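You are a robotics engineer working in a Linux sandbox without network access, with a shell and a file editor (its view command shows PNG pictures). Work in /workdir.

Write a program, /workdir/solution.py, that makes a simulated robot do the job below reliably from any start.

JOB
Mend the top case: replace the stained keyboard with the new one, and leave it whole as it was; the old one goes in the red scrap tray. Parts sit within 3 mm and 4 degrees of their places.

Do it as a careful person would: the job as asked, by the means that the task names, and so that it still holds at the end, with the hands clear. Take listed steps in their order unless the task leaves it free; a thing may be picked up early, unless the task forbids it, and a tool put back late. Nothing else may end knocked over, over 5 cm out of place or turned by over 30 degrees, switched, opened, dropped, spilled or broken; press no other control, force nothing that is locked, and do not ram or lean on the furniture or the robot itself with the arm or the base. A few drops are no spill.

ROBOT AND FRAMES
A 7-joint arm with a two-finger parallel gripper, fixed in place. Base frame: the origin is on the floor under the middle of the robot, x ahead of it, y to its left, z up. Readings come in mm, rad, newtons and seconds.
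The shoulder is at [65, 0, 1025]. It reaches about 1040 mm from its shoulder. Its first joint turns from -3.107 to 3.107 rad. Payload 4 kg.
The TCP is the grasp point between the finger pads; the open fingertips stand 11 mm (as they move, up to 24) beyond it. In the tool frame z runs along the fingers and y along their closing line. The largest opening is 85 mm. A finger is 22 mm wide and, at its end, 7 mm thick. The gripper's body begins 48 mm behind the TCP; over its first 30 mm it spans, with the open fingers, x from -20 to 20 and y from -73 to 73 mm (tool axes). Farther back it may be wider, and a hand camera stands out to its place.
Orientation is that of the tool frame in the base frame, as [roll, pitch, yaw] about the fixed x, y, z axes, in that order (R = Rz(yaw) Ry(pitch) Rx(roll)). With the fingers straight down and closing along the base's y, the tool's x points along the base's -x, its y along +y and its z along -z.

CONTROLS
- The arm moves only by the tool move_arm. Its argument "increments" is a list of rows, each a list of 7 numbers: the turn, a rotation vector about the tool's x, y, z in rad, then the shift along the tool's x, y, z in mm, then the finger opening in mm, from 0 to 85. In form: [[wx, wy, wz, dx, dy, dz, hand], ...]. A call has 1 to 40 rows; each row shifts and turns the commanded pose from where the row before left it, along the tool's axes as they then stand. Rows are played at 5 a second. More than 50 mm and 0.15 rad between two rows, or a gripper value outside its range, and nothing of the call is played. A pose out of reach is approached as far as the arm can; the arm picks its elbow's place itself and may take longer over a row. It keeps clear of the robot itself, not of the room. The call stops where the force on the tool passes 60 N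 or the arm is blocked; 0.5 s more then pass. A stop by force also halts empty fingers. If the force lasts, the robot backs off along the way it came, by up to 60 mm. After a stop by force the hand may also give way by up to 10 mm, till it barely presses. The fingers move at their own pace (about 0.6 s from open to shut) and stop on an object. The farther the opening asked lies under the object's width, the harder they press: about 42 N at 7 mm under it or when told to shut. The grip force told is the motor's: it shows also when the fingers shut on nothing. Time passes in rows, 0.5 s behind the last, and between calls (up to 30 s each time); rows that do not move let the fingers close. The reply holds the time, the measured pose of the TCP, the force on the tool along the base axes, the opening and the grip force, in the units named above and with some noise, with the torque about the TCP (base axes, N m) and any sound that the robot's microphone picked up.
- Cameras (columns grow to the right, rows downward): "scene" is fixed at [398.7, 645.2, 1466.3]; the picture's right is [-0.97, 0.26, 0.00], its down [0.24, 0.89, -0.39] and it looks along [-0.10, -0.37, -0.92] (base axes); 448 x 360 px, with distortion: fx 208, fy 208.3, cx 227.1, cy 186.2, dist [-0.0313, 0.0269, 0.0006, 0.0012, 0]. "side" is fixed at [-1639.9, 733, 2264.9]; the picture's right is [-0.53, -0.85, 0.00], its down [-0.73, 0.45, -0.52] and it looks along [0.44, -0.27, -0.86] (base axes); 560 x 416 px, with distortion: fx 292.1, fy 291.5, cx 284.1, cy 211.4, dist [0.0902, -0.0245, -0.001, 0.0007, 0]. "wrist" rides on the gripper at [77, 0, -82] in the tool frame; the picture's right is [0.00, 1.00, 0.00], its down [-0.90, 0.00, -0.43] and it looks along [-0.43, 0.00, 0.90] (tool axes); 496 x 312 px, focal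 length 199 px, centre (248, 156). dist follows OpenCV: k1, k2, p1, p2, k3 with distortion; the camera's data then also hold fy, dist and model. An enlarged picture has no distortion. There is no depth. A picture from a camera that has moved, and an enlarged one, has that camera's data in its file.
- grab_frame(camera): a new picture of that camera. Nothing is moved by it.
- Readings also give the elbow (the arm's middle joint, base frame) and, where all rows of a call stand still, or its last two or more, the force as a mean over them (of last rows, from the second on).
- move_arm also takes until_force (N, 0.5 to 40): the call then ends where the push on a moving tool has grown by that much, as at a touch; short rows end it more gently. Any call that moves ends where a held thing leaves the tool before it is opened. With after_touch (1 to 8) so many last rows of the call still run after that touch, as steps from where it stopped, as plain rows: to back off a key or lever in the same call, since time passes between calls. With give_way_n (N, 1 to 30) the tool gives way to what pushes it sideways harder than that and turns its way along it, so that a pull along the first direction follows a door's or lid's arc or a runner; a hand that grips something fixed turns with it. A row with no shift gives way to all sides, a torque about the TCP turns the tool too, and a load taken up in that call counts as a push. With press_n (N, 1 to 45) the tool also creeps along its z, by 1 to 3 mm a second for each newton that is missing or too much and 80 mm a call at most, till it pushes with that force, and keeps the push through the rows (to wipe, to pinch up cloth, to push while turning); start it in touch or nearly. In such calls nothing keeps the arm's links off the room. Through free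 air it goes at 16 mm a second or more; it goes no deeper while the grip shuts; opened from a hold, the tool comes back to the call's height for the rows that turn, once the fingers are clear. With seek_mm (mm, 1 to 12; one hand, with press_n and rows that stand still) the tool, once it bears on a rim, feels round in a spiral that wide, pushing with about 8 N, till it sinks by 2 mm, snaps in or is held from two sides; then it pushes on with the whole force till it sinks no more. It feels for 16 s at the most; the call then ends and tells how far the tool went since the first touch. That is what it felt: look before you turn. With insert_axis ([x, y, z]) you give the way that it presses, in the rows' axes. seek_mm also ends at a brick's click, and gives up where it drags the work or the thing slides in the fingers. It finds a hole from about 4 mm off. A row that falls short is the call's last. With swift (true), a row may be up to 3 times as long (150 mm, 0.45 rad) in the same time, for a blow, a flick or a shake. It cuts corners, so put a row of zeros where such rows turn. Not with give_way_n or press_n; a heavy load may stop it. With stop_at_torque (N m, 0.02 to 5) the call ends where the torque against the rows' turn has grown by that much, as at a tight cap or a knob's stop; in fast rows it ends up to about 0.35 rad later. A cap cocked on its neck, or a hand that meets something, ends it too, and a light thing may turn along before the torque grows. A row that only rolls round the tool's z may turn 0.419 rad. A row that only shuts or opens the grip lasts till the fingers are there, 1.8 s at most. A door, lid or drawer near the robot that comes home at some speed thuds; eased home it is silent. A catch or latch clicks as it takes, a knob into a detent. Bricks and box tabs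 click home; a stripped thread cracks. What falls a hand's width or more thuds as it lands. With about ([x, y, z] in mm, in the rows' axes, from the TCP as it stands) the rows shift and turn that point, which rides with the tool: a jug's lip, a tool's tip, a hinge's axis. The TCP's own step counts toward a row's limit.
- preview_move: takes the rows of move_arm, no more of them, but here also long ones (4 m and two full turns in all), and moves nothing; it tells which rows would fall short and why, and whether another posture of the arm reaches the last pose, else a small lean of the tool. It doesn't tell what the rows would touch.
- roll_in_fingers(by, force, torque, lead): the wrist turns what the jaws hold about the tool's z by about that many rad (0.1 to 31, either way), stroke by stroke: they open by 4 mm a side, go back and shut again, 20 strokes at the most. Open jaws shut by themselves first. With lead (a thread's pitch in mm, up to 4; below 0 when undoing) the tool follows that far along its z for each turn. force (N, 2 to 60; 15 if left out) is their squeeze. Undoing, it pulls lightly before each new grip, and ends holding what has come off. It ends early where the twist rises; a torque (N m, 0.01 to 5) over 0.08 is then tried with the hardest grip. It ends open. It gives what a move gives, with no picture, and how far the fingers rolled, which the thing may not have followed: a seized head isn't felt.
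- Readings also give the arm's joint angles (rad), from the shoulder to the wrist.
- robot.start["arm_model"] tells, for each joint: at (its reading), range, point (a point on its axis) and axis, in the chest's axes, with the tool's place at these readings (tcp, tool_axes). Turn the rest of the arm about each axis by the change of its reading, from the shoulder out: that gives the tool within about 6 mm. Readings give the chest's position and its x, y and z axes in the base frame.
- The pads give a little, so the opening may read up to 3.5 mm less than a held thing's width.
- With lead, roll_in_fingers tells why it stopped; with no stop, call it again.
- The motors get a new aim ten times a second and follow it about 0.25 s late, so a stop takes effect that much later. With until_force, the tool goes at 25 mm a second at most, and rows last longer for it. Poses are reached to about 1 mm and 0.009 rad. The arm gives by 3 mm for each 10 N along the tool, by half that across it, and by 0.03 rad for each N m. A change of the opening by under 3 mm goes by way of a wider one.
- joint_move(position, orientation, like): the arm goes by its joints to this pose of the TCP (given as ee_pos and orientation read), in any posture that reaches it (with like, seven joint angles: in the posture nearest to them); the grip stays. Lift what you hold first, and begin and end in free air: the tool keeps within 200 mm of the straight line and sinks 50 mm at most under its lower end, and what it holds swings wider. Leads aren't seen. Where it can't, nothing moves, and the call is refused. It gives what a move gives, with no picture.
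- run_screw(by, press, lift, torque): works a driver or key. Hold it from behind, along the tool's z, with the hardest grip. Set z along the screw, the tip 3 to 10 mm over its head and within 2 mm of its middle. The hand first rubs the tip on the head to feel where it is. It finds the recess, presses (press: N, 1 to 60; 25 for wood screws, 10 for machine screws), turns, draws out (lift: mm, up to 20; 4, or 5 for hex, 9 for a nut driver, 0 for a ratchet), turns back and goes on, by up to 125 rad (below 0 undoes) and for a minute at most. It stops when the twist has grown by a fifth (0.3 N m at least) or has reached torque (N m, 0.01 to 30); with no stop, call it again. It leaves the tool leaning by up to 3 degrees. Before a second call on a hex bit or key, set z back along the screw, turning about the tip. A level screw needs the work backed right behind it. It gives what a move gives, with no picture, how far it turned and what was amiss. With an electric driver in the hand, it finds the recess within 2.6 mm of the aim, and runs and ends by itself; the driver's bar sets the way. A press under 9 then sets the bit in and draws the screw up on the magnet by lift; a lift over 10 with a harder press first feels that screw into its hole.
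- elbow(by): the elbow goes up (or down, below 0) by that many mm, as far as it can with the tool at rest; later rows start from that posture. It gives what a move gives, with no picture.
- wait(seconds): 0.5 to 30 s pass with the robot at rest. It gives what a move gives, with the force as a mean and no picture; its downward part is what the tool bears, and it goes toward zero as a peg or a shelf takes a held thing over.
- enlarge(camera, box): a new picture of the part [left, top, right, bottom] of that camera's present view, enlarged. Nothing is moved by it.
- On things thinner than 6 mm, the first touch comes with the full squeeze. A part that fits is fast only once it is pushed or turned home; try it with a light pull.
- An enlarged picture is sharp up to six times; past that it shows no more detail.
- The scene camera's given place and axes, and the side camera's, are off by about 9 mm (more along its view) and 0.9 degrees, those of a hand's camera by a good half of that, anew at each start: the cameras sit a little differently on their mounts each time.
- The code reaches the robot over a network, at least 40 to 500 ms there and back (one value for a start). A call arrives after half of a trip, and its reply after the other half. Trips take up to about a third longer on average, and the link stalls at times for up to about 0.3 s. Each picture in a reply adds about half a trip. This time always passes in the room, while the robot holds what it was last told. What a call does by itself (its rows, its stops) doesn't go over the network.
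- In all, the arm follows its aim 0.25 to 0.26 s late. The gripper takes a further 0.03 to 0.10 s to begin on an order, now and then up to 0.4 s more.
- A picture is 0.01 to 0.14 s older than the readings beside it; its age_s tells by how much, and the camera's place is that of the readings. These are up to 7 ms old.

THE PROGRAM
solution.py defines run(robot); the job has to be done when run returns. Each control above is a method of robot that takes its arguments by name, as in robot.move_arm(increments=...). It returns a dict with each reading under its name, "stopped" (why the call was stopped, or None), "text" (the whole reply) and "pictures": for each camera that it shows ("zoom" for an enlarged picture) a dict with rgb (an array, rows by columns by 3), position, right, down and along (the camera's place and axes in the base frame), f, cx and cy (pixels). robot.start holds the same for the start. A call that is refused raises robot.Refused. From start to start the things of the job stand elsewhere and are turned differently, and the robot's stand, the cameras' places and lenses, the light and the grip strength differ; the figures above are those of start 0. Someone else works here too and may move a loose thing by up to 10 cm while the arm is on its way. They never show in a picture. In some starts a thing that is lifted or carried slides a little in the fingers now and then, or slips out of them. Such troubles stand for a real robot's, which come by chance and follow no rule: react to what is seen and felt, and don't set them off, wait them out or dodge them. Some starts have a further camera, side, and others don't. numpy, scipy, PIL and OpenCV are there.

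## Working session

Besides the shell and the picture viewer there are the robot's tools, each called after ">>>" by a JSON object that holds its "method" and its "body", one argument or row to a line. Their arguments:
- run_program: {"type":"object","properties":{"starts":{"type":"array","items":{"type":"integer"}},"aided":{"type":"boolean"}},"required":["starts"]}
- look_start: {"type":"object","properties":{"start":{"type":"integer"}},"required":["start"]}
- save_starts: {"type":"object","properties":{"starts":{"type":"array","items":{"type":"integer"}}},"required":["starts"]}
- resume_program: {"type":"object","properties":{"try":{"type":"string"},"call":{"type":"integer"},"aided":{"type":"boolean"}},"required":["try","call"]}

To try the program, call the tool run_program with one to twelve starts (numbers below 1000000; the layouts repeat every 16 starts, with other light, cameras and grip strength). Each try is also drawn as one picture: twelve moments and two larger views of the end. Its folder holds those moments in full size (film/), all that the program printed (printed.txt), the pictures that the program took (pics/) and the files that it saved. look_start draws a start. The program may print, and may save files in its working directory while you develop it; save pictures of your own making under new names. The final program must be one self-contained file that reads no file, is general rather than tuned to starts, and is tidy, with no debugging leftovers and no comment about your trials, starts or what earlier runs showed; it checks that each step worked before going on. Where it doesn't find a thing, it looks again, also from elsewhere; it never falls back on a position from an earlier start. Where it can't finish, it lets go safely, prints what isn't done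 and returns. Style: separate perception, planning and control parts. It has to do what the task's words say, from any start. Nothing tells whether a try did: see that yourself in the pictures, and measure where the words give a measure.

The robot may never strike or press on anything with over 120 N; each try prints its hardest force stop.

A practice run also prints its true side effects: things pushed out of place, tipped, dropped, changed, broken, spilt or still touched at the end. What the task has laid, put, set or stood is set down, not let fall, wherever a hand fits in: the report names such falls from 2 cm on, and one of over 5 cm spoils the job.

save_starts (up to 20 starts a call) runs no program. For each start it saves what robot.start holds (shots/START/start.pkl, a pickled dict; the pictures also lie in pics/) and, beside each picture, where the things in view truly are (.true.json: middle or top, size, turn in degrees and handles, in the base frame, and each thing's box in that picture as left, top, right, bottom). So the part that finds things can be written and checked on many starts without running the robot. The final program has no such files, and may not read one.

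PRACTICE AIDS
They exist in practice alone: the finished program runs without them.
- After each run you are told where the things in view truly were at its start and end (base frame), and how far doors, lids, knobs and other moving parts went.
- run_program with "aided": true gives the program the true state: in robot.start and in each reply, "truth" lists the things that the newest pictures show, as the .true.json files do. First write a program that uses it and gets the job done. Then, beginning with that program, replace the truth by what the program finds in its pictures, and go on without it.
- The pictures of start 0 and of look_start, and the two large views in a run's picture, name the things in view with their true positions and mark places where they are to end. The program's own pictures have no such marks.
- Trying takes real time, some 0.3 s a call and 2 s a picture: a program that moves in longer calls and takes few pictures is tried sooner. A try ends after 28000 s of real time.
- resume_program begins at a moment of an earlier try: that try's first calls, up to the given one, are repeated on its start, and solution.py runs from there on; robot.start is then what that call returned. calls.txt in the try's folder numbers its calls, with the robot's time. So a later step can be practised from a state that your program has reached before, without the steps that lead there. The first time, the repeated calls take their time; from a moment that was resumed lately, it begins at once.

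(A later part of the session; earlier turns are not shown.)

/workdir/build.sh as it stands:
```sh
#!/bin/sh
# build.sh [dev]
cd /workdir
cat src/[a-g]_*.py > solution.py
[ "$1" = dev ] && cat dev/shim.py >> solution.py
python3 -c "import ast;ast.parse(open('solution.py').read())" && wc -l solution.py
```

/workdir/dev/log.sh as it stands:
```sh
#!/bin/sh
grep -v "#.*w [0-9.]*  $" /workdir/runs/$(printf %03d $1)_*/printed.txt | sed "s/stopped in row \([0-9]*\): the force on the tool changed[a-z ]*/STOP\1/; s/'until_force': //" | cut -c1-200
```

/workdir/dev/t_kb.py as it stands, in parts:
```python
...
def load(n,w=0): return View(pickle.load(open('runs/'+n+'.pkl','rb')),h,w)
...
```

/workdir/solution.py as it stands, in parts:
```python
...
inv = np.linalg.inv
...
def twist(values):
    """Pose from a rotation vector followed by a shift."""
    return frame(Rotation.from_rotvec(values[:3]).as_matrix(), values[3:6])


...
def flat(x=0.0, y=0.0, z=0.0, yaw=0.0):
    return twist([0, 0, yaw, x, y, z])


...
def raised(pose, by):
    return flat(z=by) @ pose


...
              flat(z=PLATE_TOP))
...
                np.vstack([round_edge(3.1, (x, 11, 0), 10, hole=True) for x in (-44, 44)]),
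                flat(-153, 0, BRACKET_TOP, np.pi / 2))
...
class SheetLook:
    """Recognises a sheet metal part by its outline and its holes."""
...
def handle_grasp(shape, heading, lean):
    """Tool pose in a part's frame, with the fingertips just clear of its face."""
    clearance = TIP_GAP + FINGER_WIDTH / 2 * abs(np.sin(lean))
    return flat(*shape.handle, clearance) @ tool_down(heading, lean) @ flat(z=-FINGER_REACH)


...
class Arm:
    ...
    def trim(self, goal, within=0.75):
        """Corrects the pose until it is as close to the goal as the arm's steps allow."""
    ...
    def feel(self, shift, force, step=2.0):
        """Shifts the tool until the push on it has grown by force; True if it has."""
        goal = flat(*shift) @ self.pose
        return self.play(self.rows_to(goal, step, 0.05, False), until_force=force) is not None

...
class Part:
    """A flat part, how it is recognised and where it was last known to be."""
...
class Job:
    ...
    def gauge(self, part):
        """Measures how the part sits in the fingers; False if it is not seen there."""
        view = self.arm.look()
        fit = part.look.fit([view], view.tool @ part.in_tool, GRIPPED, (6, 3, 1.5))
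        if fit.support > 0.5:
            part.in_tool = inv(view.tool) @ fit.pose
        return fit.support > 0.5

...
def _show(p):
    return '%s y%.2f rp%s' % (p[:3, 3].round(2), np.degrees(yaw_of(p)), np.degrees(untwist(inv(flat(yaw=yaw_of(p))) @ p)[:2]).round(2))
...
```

View /tmp/m.png

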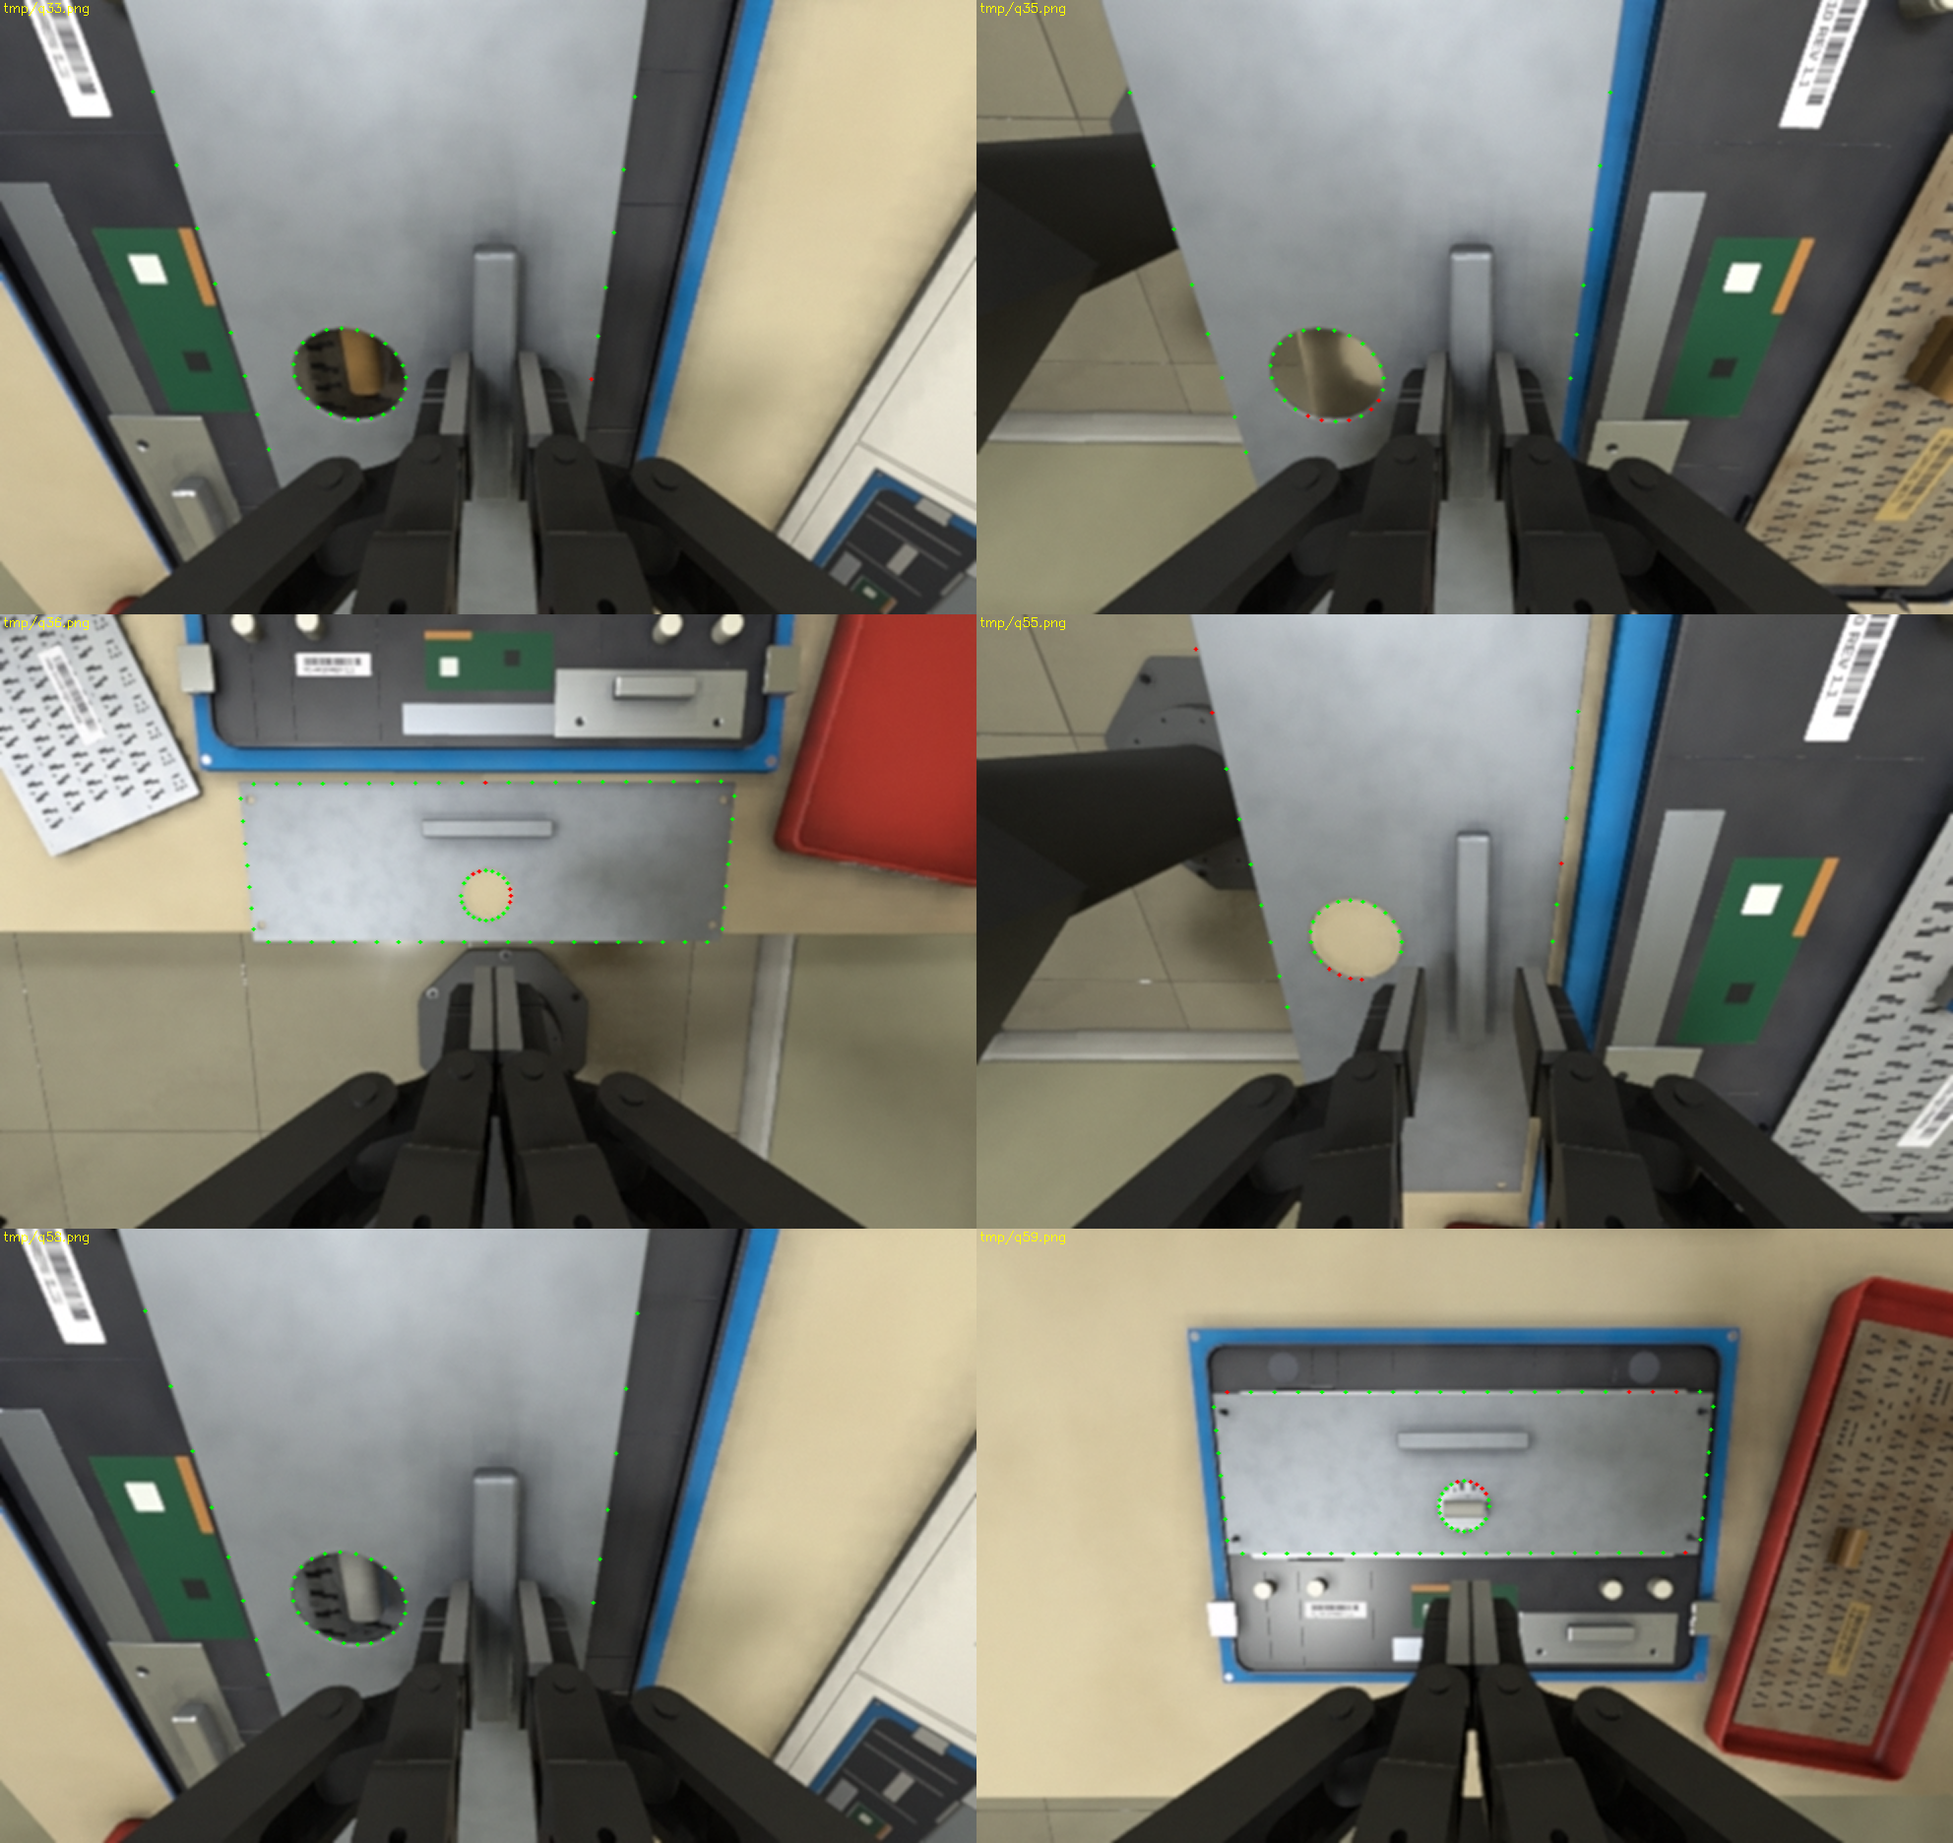

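```bash
cd /workdir && cat > dev/restore.py <<'EOF'

def _restore(robot, case, corr):
    robot.start.setdefault('pictures', {})
    if 'wrist' not in robot.start['pictures']:
        robot.start['pictures'].update(robot.grab_frame(camera='wrist')['pictures'])
    robot.start.setdefault('arm_model', _MODEL)
    job = Job(robot); job.case = case; job.arm.hand.correction = twist(corr); job.arm.hand.doubt = 2
    w = robot.start['width']; job.arm.holding = 9 < w < 14; job.arm.opening = 0.0 if w < 14 else w
    job.plate = Part('plate', PLATE, SheetLook(PLATE), case @ PLATE.seat)
    job.bracket = Part('bracket', BRACKET, SheetLook(BRACKET), case @ BRACKET.seat)
    return job
EOF
python3 - <<'EOF'
import pickle
d=pickle.load(open('/workdir/shots/2/start.pkl','rb'))
open('/workdir/dev/restore.py','a').write('_MODEL = %r\n'%d['arm_model'])
EOF
cat > dev/x3.py <<'EOF'

def _run(robot):
    job = _restore(robot, flat(448.18,505.74,749.6,np.radians(-44.99)), [-.0015,.0034,-.00043,-2.61,2.2,4.7]); arm = job.arm
    p = job.plate; p.in_tool = inv(handle_grasp(PLATE,np.pi,0)); job.gauge(p)
    seat = job.case @ PLATE.seat
    for off in [(1.5,0,0),(-1.5,0,0),(0,1.5,0),(0,-1.5,0),(2.5,0,0),(-2.5,0,0),(0,2.5,0),(0,-2.5,0),(0,0,.012),(0,0,-.012),(3.5,0,0),(0,-3.5,0),(0,0,0)]:
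        goal = seat @ flat(off[0],off[1],0,off[2])
        arm.trim(raised(goal,13) @ inv(p.in_tool))
        print('TRY', off, 'at', _show(inv(seat) @ arm.pose @ p.in_tool))
        for f in (4,10):
            arm.feel([0,0,seat[2,3]-4-(arm.pose @ p.in_tool)[2,3]], f)
            print('   f', f, _show(inv(seat) @ arm.pose @ p.in_tool), arm.force, arm.reply['wrist_torque'])
            if (inv(seat) @ arm.pose @ p.in_tool)[2,3] < 1.5: break
        arm.feel([0,0,seat[2,3]+14-(arm.pose @ p.in_tool)[2,3]], 15)
        job.gauge(p)
EOF
./build.sh dev; cat dev/restore.py dev/x3.py >> solution.py
```

```text
1235 solution.py
```

>>> {"method": "resume_program", "body": {
  "try": "012_start2",
  "call": 242,
  "aided": true
}}

```text
start 2: the program ran to its end; ended at 453 s after 84 calls; force stops 0; side effects: swap plate is still touched; picture: runs/013_start2/film.png
truly, at the start (base frame, mm): new keyboard middle [192.0, 685.0, 751.0], turned -113.0 degrees; backing plate middle [449.0, 506.0, 764.0], turned -45.0 degrees; steel bracket middle [341.0, 614.0, 765.0], turned -45.0 degrees; retaining cap middle [534.0, 359.0, 766.0], turned -45.0 degrees; retaining cap middle [596.0, 421.0, 766.0], turned -45.0 degrees; stained keyboard middle [449.0, 506.0, 764.0], turned -45.0 degrees; red scrap tray top [624.0, 252.0, 744.0], turned -55.0 degrees
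truly, at the end (base frame, mm): new keyboard middle [448.0, 506.0, 764.0], turned -45.0 degrees; backing plate middle [448.0, 507.0, 778.0], turned -44.0 degrees; steel bracket middle [434.0, 347.0, 759.0], turned 45.0 degrees; stained keyboard middle [624.0, 252.0, 755.0], turned -146.0 degrees; red scrap tray top [624.0, 252.0, 744.0], turned -55.0 degrees; leaflet middle [662.0, 699.0, 873.0], turned -49.0 degrees; red scrap tray middle [624.0, 252.0, 752.0], turned -55.0 degrees
truly, parts that move: brown mailer right inner wall turns from 90 (shut) to 0 (open) degrees: 0 at the start, 0 to 0 on the way, 0 at the end; brown mailer right wall top turns from 90 (shut) to 0 (open) degrees: 0 at the start, 0 to 0 on the way, 0 at the end; brown mailer right outer wall turns from 90 (shut) to 0 (open) degrees: 0 at the start, 0 to 0 on the way, 0 at the end; brown mailer right back ear turns from 90 (shut) to 0 (open) degrees: 0 at the start, 0 to 0 on the way, 0 at the end; brown mailer right front ear turns from 90 (shut) to 0 (open) degrees: -0 at the start, -0 to -0 on the way, -0 at the end
rue sup 1.00 handle [-0.43 -0.66 25.57] x [-996.    5.   84.] y [   4. 1000.  -15.] | true-est xy [0.4 1.2] yaw 0.3 tilt 1 z [769.0, 784.0]
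TRY (3.5, 0, 0) at [ 3.86  0.28 13.77] y0.16 rp[-0.25  0.23]
      #71 t439 {'until_force': 4} tip [ 2.81 26.22 20.87] F [-0.4, -0.8, 0.5] w 11.9 stopped in row 5: the force on the tool changed by as much a 
   f 4 [3.43 1.54 9.51] y0.17 rp[-0.14  0.4 ] [-0.4 -0.8  0.5] [0.13, 0.06, 0.12]
      #72 t440 {'until_force': 10} tip [ 2.95 26.15 20.88] F [0.3, 0.3, -0.7] w 11.9 stopped in row 6: the force on the tool changed by as much a 
   f 10 [3.58 1.47 9.52] y0.17 rp[-0.14  0.23] [ 0.3  0.3 -0.7] [0.04, -0.07, 0.0]
      #73 t441 {'until_force': 15} tip [ 3.17 25.51 24.58] F [0.6, 0.5, -1.0] w 11.9  
  v12 gauge plate True sup 1.00 handle [-0.14 -0.56 25.65] x [-996.    3.   88.] y [   2. 1000.  -16.] | true-est xy [-0.3  1.1] yaw -0.1 tilt 0 z [772.0, 784.0]
TRY (0, -3.5, 0) at [ 0.2  -3.82 14.01] y0.04 rp[-0.28 -0.14]
      #76 t444 {'until_force': 4} tip [-0.41 21.77 20.99] F [0.0, -0.6, -0.3] w 11.9 stopped in row 5: the force on the tool changed by as much a 
   f 4 [-0.07 -2.83  9.59] y0.16 rp[-0.28  0.26] [ 0.  -0.6 -0.3] [0.2, 0.11, -0.05]
      #77 t446 {'until_force': 10} tip [-0.34 21.13 20.99] F [0.7, 0.8, -0.2] w 11.9 stopped in row 6: the force on the tool changed by as much a 
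   f 10 [-0.05 -3.47  9.59] y0.04 rp[-0.28  0.26] [ 0.7  0.8 -0.2] [0.13, 0.09, -0.05]
      #78 t447 {'until_force': 15} tip [-0.3  20.78 25.2 ] F [0.3, -0.3, -2.1] w 11.9  
  v13 gauge plate True sup 0.89 handle [-0.67 -0.63 25.69] x [-994.   -9.  105.] y [ -10. 1000.  -17.] | true-est xy [-0.6  1.2] yaw 0.5 tilt 0 z [771.0, 785.0]
TRY (0, 0, 0) at [-0.26 -0.15 13.38] y-0.00 rp[-0.07 -0.18]
      #81 t450 {'until_force': 4} tip [-1.77 25.5  20.92] F [-0.7, -1.1, 0.5] w 11.9 stopped in row 5: the force on the tool changed by as much a 
   f 4 [-0.89  0.85  9.45] y0.11 rp[-0.08  0.39] [-0.7 -1.1  0.5] [0.24, 0.13, 0.07]
      #82 t451 {'until_force': 10} tip [-1.28 24.81 20.83] F [0.5, -0.4, 0.1] w 11.9 stopped in row 6: the force on the tool changed by as much a 
   f 10 [-0.46  0.15  9.34] y-0.05 rp[-0.02  0.22] [ 0.5 -0.4  0.1] [0.19, 0.15, 0.05]
      #83 t453 {'until_force': 15} tip [-1.04 24.72 24.94] F [0.0, 0.3, -1.5] w 11.9  
  v14 gauge plate True sup 0.97 handle [-0.45 -0.65 26.11] x [-994.   -1.  113.] y [  -3. 1000.  -15.] | true-est xy [-0.1  1.1] yaw 0.6 tilt 0 z [771.0, 785.0]
END clock 452.6 calls 84 views 14 cpu 2
```

```bash
cd /workdir && dev/log.sh 13 | grep -v '#'
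```

```text
  v1 gauge plate True sup 1.00 handle [-0.51 -0.79 25.8 ] x [-1000.    -1.    25.] y [  -1. 1000.   -2.] | true-est xy [-0.1  1.5] yaw -0.3 tilt 0 z [771.0, 783.0]
TRY (1.5, 0, 0) at [ 1.1   0.49 13.08] y-0.10 rp[0.09 0.11]
   f 4 [ 1.52  0.17 -0.95] y-0.10 rp[0.16 0.28] [-0.1 -0.4  1.5] [-0.02, 0.1, -0.05]
  v2 gauge plate True sup 1.00 handle [-0.83 -0.68 26.  ] x [-999.   -3.   32.] y [  -3. 1000.   -1.] | true-est xy [-0.3  1.5] yaw 0.2 tilt 0 z [773.0, 786.0]
TRY (-1.5, 0, 0) at [-1.65 -0.13 12.64] y-0.29 rp[-0.01 -0.04]
   f 4 [-2.08  0.74  8.59] y-0.18 rp[-0.13  0.25] [ 0.5 -0.2  0.6] [0.16, 0.17, 0.07]
   f 10 [-2.    0.79  8.54] y-0.18 rp[-0.01  0.08] [0.1 0.8 0.5] [0.05, -0.04, -0.01]
  v3 gauge plate True sup 1.00 handle [-0.7  -0.67 25.71] x [-999.   -2.   41.] y [  -2. 1000.   -3.] | true-est xy [0.1 1.4] yaw 0.1 tilt 0 z [773.0, 785.0]
TRY (0, 1.5, 0) at [-0.    1.5  13.29] y-0.17 rp[-0.08 -0.22]
   f 4 [-0.42  1.74  8.75] y-0.22 rp[-0.03  0.18] [-0.1  1.1 -0.3] [-0.02, -0.08, 0.03]
   f 10 [-0.44  2.04  8.81] y-0.23 rp[-0.14  0.07] [0.5 0.  0.4] [0.0, 0.06, 0.0]
  v4 gauge plate True sup 0.97 handle [-0.75 -0.72 25.87] x [-999.   -3.   52.] y [  -3. 1000.   -5.] | true-est xy [0.3 1.3] yaw 0.3 tilt 0 z [773.0, 785.0]
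TRY (0, -1.5, 0) at [ 0.46 -1.67 12.41] y0.23 rp[-0.21 -0.27]
   f 4 [ 1.19 -1.14  7.47] y-0.11 rp[-0.09 -0.49] [ 1.7  0.5 -1.4] [-0.01, -0.11, -0.16]
   f 10 [ 0.97 -0.9  -0.97] y-0.05 rp[-0.04 -0.09] [ 1.2 -2.1  2.8] [0.11, 0.05, -0.11]
  v5 gauge plate True sup 0.92 handle [-0.97 -0.57 26.33] x [-999.   -9.   53.] y [ -10. 1000.  -15.] | true-est xy [-0.1  1.8] yaw 0.3 tilt 2 z [764.0, 786.0]
TRY (2.5, 0, 0) at [ 2.81  0.07 13.19] y0.20 rp[0.17 0.1 ]
   f 4 [ 2.55  0.58 -0.95] y-0.19 rp[0.22 0.45] [-1.3  1.2  0.3] [0.01, 0.01, -0.04]
  v6 gauge plate True sup 1.00 handle [-0.22 -0.58 25.81] x [-999.   -6.   48.] y [  -7. 1000.  -20.] | true-est xy [0.2 1.4] yaw 0.4 tilt 1 z [770.0, 788.0]
TRY (-2.5, 0, 0) at [-2.83  0.84 13.18] y-0.20 rp[0.15 0.35]
   f 4 [-2.6   0.84  8.47] y-0.20 rp[0.15 0.46] [ 0.4  0.  -0.2] [0.12, 0.07, 0.01]
   f 10 [-2.51  0.52  8.37] y-0.31 rp[0.38 0.46] [ 0.4 -0.3  0. ] [0.03, 0.01, -0.01]
  v7 gauge plate True sup 0.97 handle [-0.64 -0.72 25.55] x [-999.   -2.   51.] y [  -3. 1000.  -19.] | true-est xy [0.1 1.7] yaw -0.0 tilt 0 z [772.0, 786.0]
TRY (0, 2.5, 0) at [-0.44  2.69 12.72] y-0.04 rp[-0.17 -0.32]
   f 4 [-0.23  2.89  8.98] y0.04 rp[0.12 0.09] [-1.  -0.3 -0.8] [0.04, 0.0, -0.01]
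   f 10 [-0.02  2.87  8.93] y0.04 rp[0.23 0.09] [-1.4  0.9  0.5] [-0.01, -0.06, -0.03]
  v8 gauge plate True sup 1.00 handle [-0.49 -0.65 25.7 ] x [-998.   -0.   61.] y [  -2. 1000.  -19.] | true-est xy [-0.1  1.7] yaw -0.1 tilt 0 z [772.0, 786.0]
TRY (0, -2.5, 0) at [ 0.1  -1.89 13.01] y0.11 rp[-0.03 -0.03]
   f 4 [-0.9  -1.78  9.12] y0.17 rp[-0.08  0.38] [-0.1 -0.2  0.8] [0.23, 0.15, 0.05]
   f 10 [-0.76 -2.34  9.12] y0.17 rp[-0.08  0.38] [ 0.1  0.1 -0.9] [0.02, -0.05, -0.06]
  v9 gauge plate True sup 1.00 handle [-0.57 -0.78 25.74] x [-998.   -2.   69.] y [  -4. 1000.  -20.] | true-est xy [-0.2  1.2] yaw -0.1 tilt 0 z [772.0, 785.0]
TRY (0, 0, 0.012) at [ 0.01  0.2  12.99] y0.56 rp[-0.23 -0.14]
   f 4 [-0.59  0.88  8.79] y0.59 rp[0.17 0.44] [-0.8  0.2  0.3] [0.03, -0.02, -0.06]
   f 10 [-0.18  0.74  8.98] y0.69 rp[0.   0.09] [-0.1  0.1  1.7] [0.15, 0.04, 0.04]
  v10 gauge plate True sup 1.00 handle [-0.44 -0.71 25.7 ] x [-997.   -1.   79.] y [  -3. 1000.  -19.] | true-est xy [-0.5  1.2] yaw 0.3 tilt 1 z [771.0, 785.0]
TRY (0, 0, -0.012) at [-0.24 -0.57 12.94] y-0.70 rp[-0.01 -0.04]
   f 4 [0.72 0.   7.16] y-0.47 rp[-0.01 -0.38] [ 0.9 -1.6 -1.6] [-0.04, -0.1, 0.13]
   f 10 [ 0.5  -0.17 -0.57] y-0.46 rp[0.21 0.14] [ 0.8 -2.3  3.1] [0.14, 0.04, 0.18]
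  v11 gauge plate True sup 1.00 handle [-0.43 -0.66 25.57] x [-996.    5.   84.] y [   4. 1000.  -15.] | true-est xy [0.4 1.2] yaw 0.3 tilt 1 z [769.0, 784.0]
TRY (3.5, 0, 0) at [ 3.86  0.28 13.77] y0.16 rp[-0.25  0.23]
   f 4 [3.43 1.54 9.51] y0.17 rp[-0.14  0.4 ] [-0.4 -0.8  0.5] [0.13, 0.06, 0.12]
   f 10 [3.58 1.47 9.52] y0.17 rp[-0.14  0.23] [ 0.3  0.3 -0.7] [0.04, -0.07, 0.0]
  v12 gauge plate True sup 1.00 handle [-0.14 -0.56 25.65] x [-996.    3.   88.] y [   2. 1000.  -16.] | true-est xy [-0.3  1.1] yaw -0.1 tilt 0 z [772.0, 784.0]
TRY (0, -3.5, 0) at [ 0.2  -3.82 14.01] y0.04 rp[-0.28 -0.14]
   f 4 [-0.07 -2.83  9.59] y0.16 rp[-0.28  0.26] [ 0.  -0.6 -0.3] [0.2, 0.11, -0.05]
   f 10 [-0.05 -3.47  9.59] y0.04 rp[-0.28  0.26] [ 0.7  0.8 -0.2] [0.13, 0.09, -0.05]
  v13 gauge plate True sup 0.89 handle [-0.67 -0.63 25.69] x [-994.   -9.  105.] y [ -10. 1000.  -17.] | true-est xy [-0.6  1.2] yaw 0.5 tilt 0 z [771.0, 785.0]
TRY (0, 0, 0) at [-0.26 -0.15 13.38] y-0.00 rp[-0.07 -0.18]
   f 4 [-0.89  0.85  9.45] y0.11 rp[-0.08  0.39] [-0.7 -1.1  0.5] [0.24, 0.13, 0.07]
   f 10 [-0.46  0.15  9.34] y-0.05 rp[-0.02  0.22] [ 0.5 -0.4  0.1] [0.19, 0.15, 0.05]
  v14 gauge plate True sup 0.97 handle [-0.45 -0.65 26.11] x [-994.   -1.  113.] y [  -3. 1000.  -15.] | true-est xy [-0.1  1.1] yaw 0.6 tilt 0 z [771.0, 785.0]
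END clock 452.6 calls 84 views 14 cpu 2
```

```bash
cd /workdir && ls && wc -l src/* && cat build.sh && cat src/a_*.py src/b_*.py
```

```text
build.sh
dev
pics
runs
shots
solution.py
src
start0
   94 src/a_geometry.py
   37 src/b_models.py
  201 src/c_see.py
  233 src/d_find.py
  136 src/e_plan.py
  136 src/f_control.py
  326 src/g_job.py
 1163 total
#!/bin/sh
# build.sh [dev]
cd /workdir
cat src/[a-g]_*.py > solution.py
[ "$1" = dev ] && cat dev/shim.py >> solution.py
python3 -c "import ast;ast.parse(open('solution.py').read())" && wc -l solution.py
"""Replace the stained keyboard of a laptop top case with the new one.

The stack comes apart from the top (four caps, bracket, backing plate, keyboard) and goes
together again in reverse. Lengths are in mm, angles in rad, poses are 4 x 4 matrices.
"""
from collections import namedtuple

import cv2
import numpy as np
from scipy import ndimage
from scipy.optimize import least_squares
from scipy.spatial.transform import Rotation

inv = np.linalg.inv
norm = np.linalg.norm


class Unfinished(Exception):
    """The job cannot go on."""


# ======================================================================================
# Geometry
# ======================================================================================

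def frame(rotation=np.eye(3), position=(0, 0, 0)):
    pose = np.eye(4)
    pose[:3, :3], pose[:3, 3] = rotation, position
    return pose


def twist(values):
    """Pose from a rotation vector followed by a shift."""
    return frame(Rotation.from_rotvec(values[:3]).as_matrix(), values[3:6])


def untwist(pose):
    return np.r_[Rotation.from_matrix(pose[:3, :3]).as_rotvec(), pose[:3, 3]]


def flat(x=0.0, y=0.0, z=0.0, yaw=0.0):
    return twist([0, 0, yaw, x, y, z])


def apply(pose, points):
    return np.asarray(points, float) @ pose[:3, :3].T + pose[:3, 3]


def raised(pose, by):
    return flat(z=by) @ pose


def yaw_of(pose):
    return np.arctan2(pose[1, 0], pose[0, 0])


def tilt_of(pose):
    return np.arccos(np.clip(pose[2, 2], -1, 1))


def wrap(angle):
    return (angle + np.pi) % (2 * np.pi) - np.pi


def unit(vectors):
    return vectors / np.maximum(norm(vectors, axis=-1, keepdims=True), 1e-9)


def corners(size):
    return np.array([[a * size[0] / 2, b * size[1] / 2, 0] for a in (-1, 1) for b in (-1, 1)])


def line_edge(start, end, piece):
    """Rows of middle, half tangent and outward normal; the inside lies to the left."""
    start, end = np.array(start, float), np.array(end, float)
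    count = max(1, round(norm(end - start) / piece))
    half = (end - start) / (2 * count)
    outward = unit(np.cross(half, [0, 0, 1]))
    return np.array([[start + (2 * i + 1) * half, half, outward] for i in range(count)])


def box_edge(size, middle=(0, 0, 0), piece=16.0, rounding=2.0):
    x, y = size[0] / 2, size[1] / 2
    a, b = x - rounding, y - rounding
    sides = [((-a, -y), (a, -y)), ((x, -b), (x, b)), ((a, y), (-a, y)), ((-x, b), (-x, -b))]
    return np.vstack([line_edge(np.add([*p, 0], middle), np.add([*q, 0], middle), piece)
                      for p, q in sides])


def round_edge(radius, middle=(0, 0, 0), count=24, hole=False):
    angles = np.arange(count) * 2 * np.pi / count
    out = np.stack([np.cos(angles), np.sin(angles), 0 * angles], 1)
    half = np.cross([0, 0, 1], out) * radius * np.pi / count
    return np.stack([middle + radius * out, half, -out if hole else out], 1)


# ======================================================================================
# What the things are like
# ======================================================================================

FINGER_REACH = 24.0        # from the TCP to the tips of nearly shut fingers
FINGER_WIDTH = 22.0
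HANDLE_WIDTH = 12.0        # caps, ribs and tabs alike
READY_OPENING = 28.0

BLUE, RED, GREEN = (-1, 0, 1), (1, -1, 0), (-1, 1, 0)

# The case's frame lies in the middle of the keyboard bay, level with the top of the blue
# holder. Its x runs along the keyboard and its y points away from the palm rest.
USUAL_BENCH_HEIGHT = 740.0
BENCH, CASE_FLOOR, KEYBOARD_TOP, PLATE_TOP, BRACKET_TOP, PIN_TOP = -10.0, 3.0, 8.4, 9.9, 11.4, 19.5
HOLDER_SIZE, HOLDER_MIDDLE = (384, 264), (0, -30, 0)
HOLDER_EDGE = box_edge(HOLDER_SIZE, np.add(HOLDER_MIDDLE, [0, 0, -0.4]), piece=10, rounding=8)
TRACKPAD_BOARD = (0, -100, CASE_FLOOR)

TRAY_SIZE, TRAY_HEIGHT, TRAY_FLOOR = (350, 155), 24.0, 4.0
TRAY_EDGE = box_edge(TRAY_SIZE, rounding=20)

CAP_RADIUS, CAP_HEIGHT = 6.0, 11.0
CAP_SEATS = {'near right cap': (164, -44, 21.4), 'far right cap': (164, 44, 21.4),
             'far left cap': (-164, 44, 23.0), 'near left cap': (-164, -44, 23.0)}

# A flat part's frame lies in the middle of its upper face, with x along its length and its
# handle. outline and holes are edge models.
Shape = namedtuple('Shape', 'size thickness handle handle_size holes seat')
KEYBOARD = Shape((310, 116), 5.4, (0, -22), (28, 16), None, flat(z=KEYBOARD_TOP))
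PLATE = Shape((342, 112), 1.5, (0, 24), (89, 9.8), round_edge(18, (0, -22, 0), hole=True),
              flat(z=PLATE_TOP))
BRACKET = Shape((120, 40), 1.5, (0, -7), (48, 9.5),
                np.vstack([round_edge(3.1, (x, 11, 0), 10, hole=True) for x in (-44, 44)]),
                flat(-153, 0, BRACKET_TOP, np.pi / 2))
```

```bash
cd /workdir && cat src/c_*.py
```

```text
# ======================================================================================
# Perception: pictures
# ======================================================================================

def camera_pose(picture):
    axes = np.stack([picture['right'], picture['down'], picture['along']], 1)
    return frame(Rotation.from_matrix(axes).as_matrix(), picture['position'])


class HandCamera:
    """The wrist camera's mount as given, and the correction that calibration finds."""

    def __init__(self, mount):
        self.mount = mount
        self.correction = np.eye(4)
        self.doubt = 7.0

    def in_tool(self):
        return self.mount @ self.correction


class View:
    """A picture that tells its colour at points of the room."""

    def __init__(self, picture, hand=None, opening=0.0):
        self.rgb = np.asarray(picture['rgb'], np.float32)
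        self.given = camera_pose(picture)
        self.focal = np.array([picture['f'], picture.get('fy', picture['f'])], float)
        self.centre = np.array([picture['cx'], picture['cy']], float)
        self.distortion = picture.get('dist')
        self.hand, self.opening = hand, opening

    @property
    def pose(self):
        return self.given @ self.hand.correction if self.hand else self.given

    @property
    def tool(self):
        return self.given @ inv(self.hand.mount)

    def pixels(self, points):
        local = apply(inv(self.pose), points)
        xy = local[..., :2] / np.maximum(local[..., 2:], 1e-3)
        if self.distortion is not None:
            k1, k2, p1, p2, k3 = self.distortion
            xy = np.clip(xy, -2, 2)
            x, y = xy[..., 0], xy[..., 1]
            r2 = x * x + y * y
            gain = np.where(r2 < 3, 1 + r2 * (k1 + r2 * (k2 + r2 * k3)), 9)
            xy = np.stack([x * gain + 2 * p1 * x * y + p2 * (r2 + 2 * x * x),
                           y * gain + 2 * p2 * x * y + p1 * (r2 + 2 * y * y)], -1)
        return np.clip(xy * self.focal + self.centre, -1e4, 1e4)

    def behind_gripper(self, points):
        """True where the line of sight crosses the outline of the narrowly opened fingers."""
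        eye = self.hand.in_tool()[:3, 3]
        local = apply(inv(self.tool), points)
        rays = local - eye
        hits = eye + rays * ((eye[0] - FINGER_WIDTH / 2) / np.maximum(-rays[..., :1], 1e-3))
        y, z = np.abs(hits[..., 1]) - self.hand.doubt, hits[..., 2] - self.hand.doubt
        half = self.opening / 2
        outline = np.interp(z, [-62, -27, -17, -14, 11, 13, 21],
                            [62 + half / 3, half + 34, half + 30, half + 13, half + 12,
                             half + 7, half + 7])
        between = (np.abs(local[..., 1]) < half - 1) & (z > -15)
        return (z < 21) & (y < outline) & ~between

    def sample(self, points):
        """Colours at a grid of points, and which of them the picture shows."""
        points = np.asarray(points, float)
        at = (self.pixels(points) - 0.5).astype(np.float32)
        height, width = self.rgb.shape[:2]
        shown = ((at >= 1) & (at <= [width - 2, height - 2])).all(-1)
        if self.hand:
            shown &= ~self.behind_gripper(points)
        rows = at.reshape(-1, at.shape[-2], 2)
        colours = cv2.remap(self.rgb, rows, None, cv2.INTER_CUBIC, borderMode=cv2.BORDER_REPLICATE)
        return colours.reshape(points.shape), shown

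    def grain(self, points):
        """Width of a pixel at these points."""
        return apply(inv(self.pose), points)[..., 2] / self.focal[0]

    def plan(self, pose, size, scale):
        """The xy plane of a pose, drawn true to scale: x by columns and y by rows."""
        x, y = (np.arange(-round(s / 2 / scale), round(s / 2 / scale) + 1) * scale for s in size)
        return self.sample(apply(pose, np.stack([*np.meshgrid(x, y), np.zeros((len(y), len(x)))], -1)))


# ======================================================================================
# Perception: fitting poses
# ======================================================================================

# Model points, each seen on a plane through the camera (normals in the camera's axes).
Marks = namedtuple('Marks', 'view points planes grain tried')
Fit = namedtuple('Fit', 'pose support')


def sight_planes(view, pose, points, along, across):
    to_camera = inv(view.pose) @ pose
    turn = to_camera[:3, :3].T
    planes = unit(np.cross(apply(to_camera, points), along @ turn))
    return planes * np.sign(np.sum(planes * (across @ turn), 1, keepdims=True))


def peak_offset(before, peak, after):
    return np.clip(0.5 * (after - before) / np.maximum(2 * peak - before - after, 1e-9), -1, 1)


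def edge_marks(view, pose, edge, span, tint=None):
    """Looks up to span to either side of each piece of a model edge for its picture.

    With a tint, the edge is where that colour falls most steeply. Without, it is the
    first clear change of colour that is met from the inside."""
    grain = view.grain(apply(pose, edge[:, 0]))
    edge, grain = edge[grain > 0], grain[grain > 0]
    if not len(edge):
        return Marks(view, np.zeros((0, 3)), np.zeros((0, 3)), grain, 0)
    middle, half, outward = edge[:, 0], edge[:, 1], edge[:, 2]
    pixel = np.median(grain)
    step = max(pixel / 3, span / 60)
    across = np.arange(-np.ceil(span / step) - 5, np.ceil(span / step) + 6) * step
    along = np.linspace(-0.9, 0.9, 9)
    grid = (middle[:, None, None] + along[:, None, None] * half[:, None, None]
            + across[:, None] * outward[:, None, None])
    colours, shown = view.sample(apply(pose, grid))
    shown = shown.all(1)
    slope = ndimage.gaussian_filter1d(np.median(colours, 1), 1.5, axis=1, order=1, mode='nearest')
    slope = (norm(slope, axis=2) if tint is None else -slope @ unit(np.array(tint, float))) * 3
    inner = slope[:, 1:-1]
    peaks = (inner >= slope[:, :-2]) & (inner > slope[:, 2:]) & (np.abs(across[1:-1]) <= span)
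    strength = np.where(peaks & shown[:, :-2] & shown[:, 2:], inner, 0)
    least = np.maximum(strength.max(1) * (0.3 if tint is None else 1), 3.0)
    clear = strength >= least[:, None]
    in_view = shown[:, np.abs(across) <= min(span, 3 * pixel)].all(1)
    rows = np.flatnonzero(clear.any(1) & in_view)
    at = clear[rows].argmax(1) + 1
    shift = across[at] + step * peak_offset(*(slope[rows, at + i] for i in (-1, 0, 1)))
    seen = middle[rows] + shift[:, None] * outward[rows]
    return Marks(view, middle[rows], sight_planes(view, pose, seen, half[rows], outward[rows]),
                 grain[rows], in_view.sum())


def misfit(marks, pose, correction=None):
    """Distance of each model point from its plane, in pixels."""
    camera = marks.view.pose if correction is None else marks.view.given @ correction
    off = np.sum(marks.planes * apply(inv(camera) @ pose, marks.points), 1)
    return off / np.hypot(marks.grain, 0.25)


def robust_solve(residuals, priors, count, width):
    """Least squares that gives up on residuals far beyond width."""
    values = np.zeros(count)
    for scale in (4 * width, 2 * width, width):
        weights = 1 / (1 + (residuals(values) / scale) ** 2)
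        values = least_squares(lambda v: np.r_[weights * residuals(v) / width, priors(v)], values,
                               x_scale='jac', max_nfev=6).x
    return values


def fit_pose(views, guess, measure, spans, slack):
    """Refines a pose. slack is how far each of its six values may be expected to be off."""
    pose, marks = guess, []
    for span in spans:
        marks = [measure(view, pose, span) for view in views]
        if sum(len(m.points) for m in marks) < 6:
            return Fit(guess, 0.0)
        start = pose
        change = robust_solve(
            lambda v: np.concatenate([misfit(m, start @ twist(v)) for m in marks]),
            lambda v: untwist(inv(guess) @ start @ twist(v)) / slack, 6,
            max(0.4, 0.15 * span / np.median(np.concatenate([m.grain for m in marks]))))
        pose = start @ twist(change)
    agree = sum((np.abs(misfit(m, pose)) < 0.8).sum() for m in marks)
    return Fit(pose, agree / max(sum(m.tried for m in marks), 12))


def calibrate(views, case, hand, spans, height_slack):
    """Finds the hand camera's true mount and the case's pose together, from the holder's edge."""
    spread, height = 0.0, case[2, 3]
    for span in spans:
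        marks = [edge_marks(view, case, HOLDER_EDGE, span, BLUE) for view in views]
        start, correction = case, hand.correction

        def residuals(v):
            pose, mount = start @ flat(*v[:4]), correction @ twist(v[4:10])
            return np.concatenate([misfit(m, pose, mount) + spread + v[10] for m in marks])

        def priors(v):
            mount = untwist(correction @ twist(v[4:10]))
            return np.r_[mount / [0.03, 0.03, 0.03, 10, 10, 20], (spread + v[10]) / 0.1,
                         (start[2, 3] + v[2] - height) / height_slack]

        values = robust_solve(residuals, priors, 11, max(0.3, 0.15 * span))
        support = (np.abs(residuals(values)) < 0.8).sum() / max(sum(m.tried for m in marks), 1)
        case, hand.correction = start @ flat(*values[:4]), correction @ twist(values[4:10])
        spread += values[10]
    hand.doubt = 2.0
    return Fit(case, support)
```

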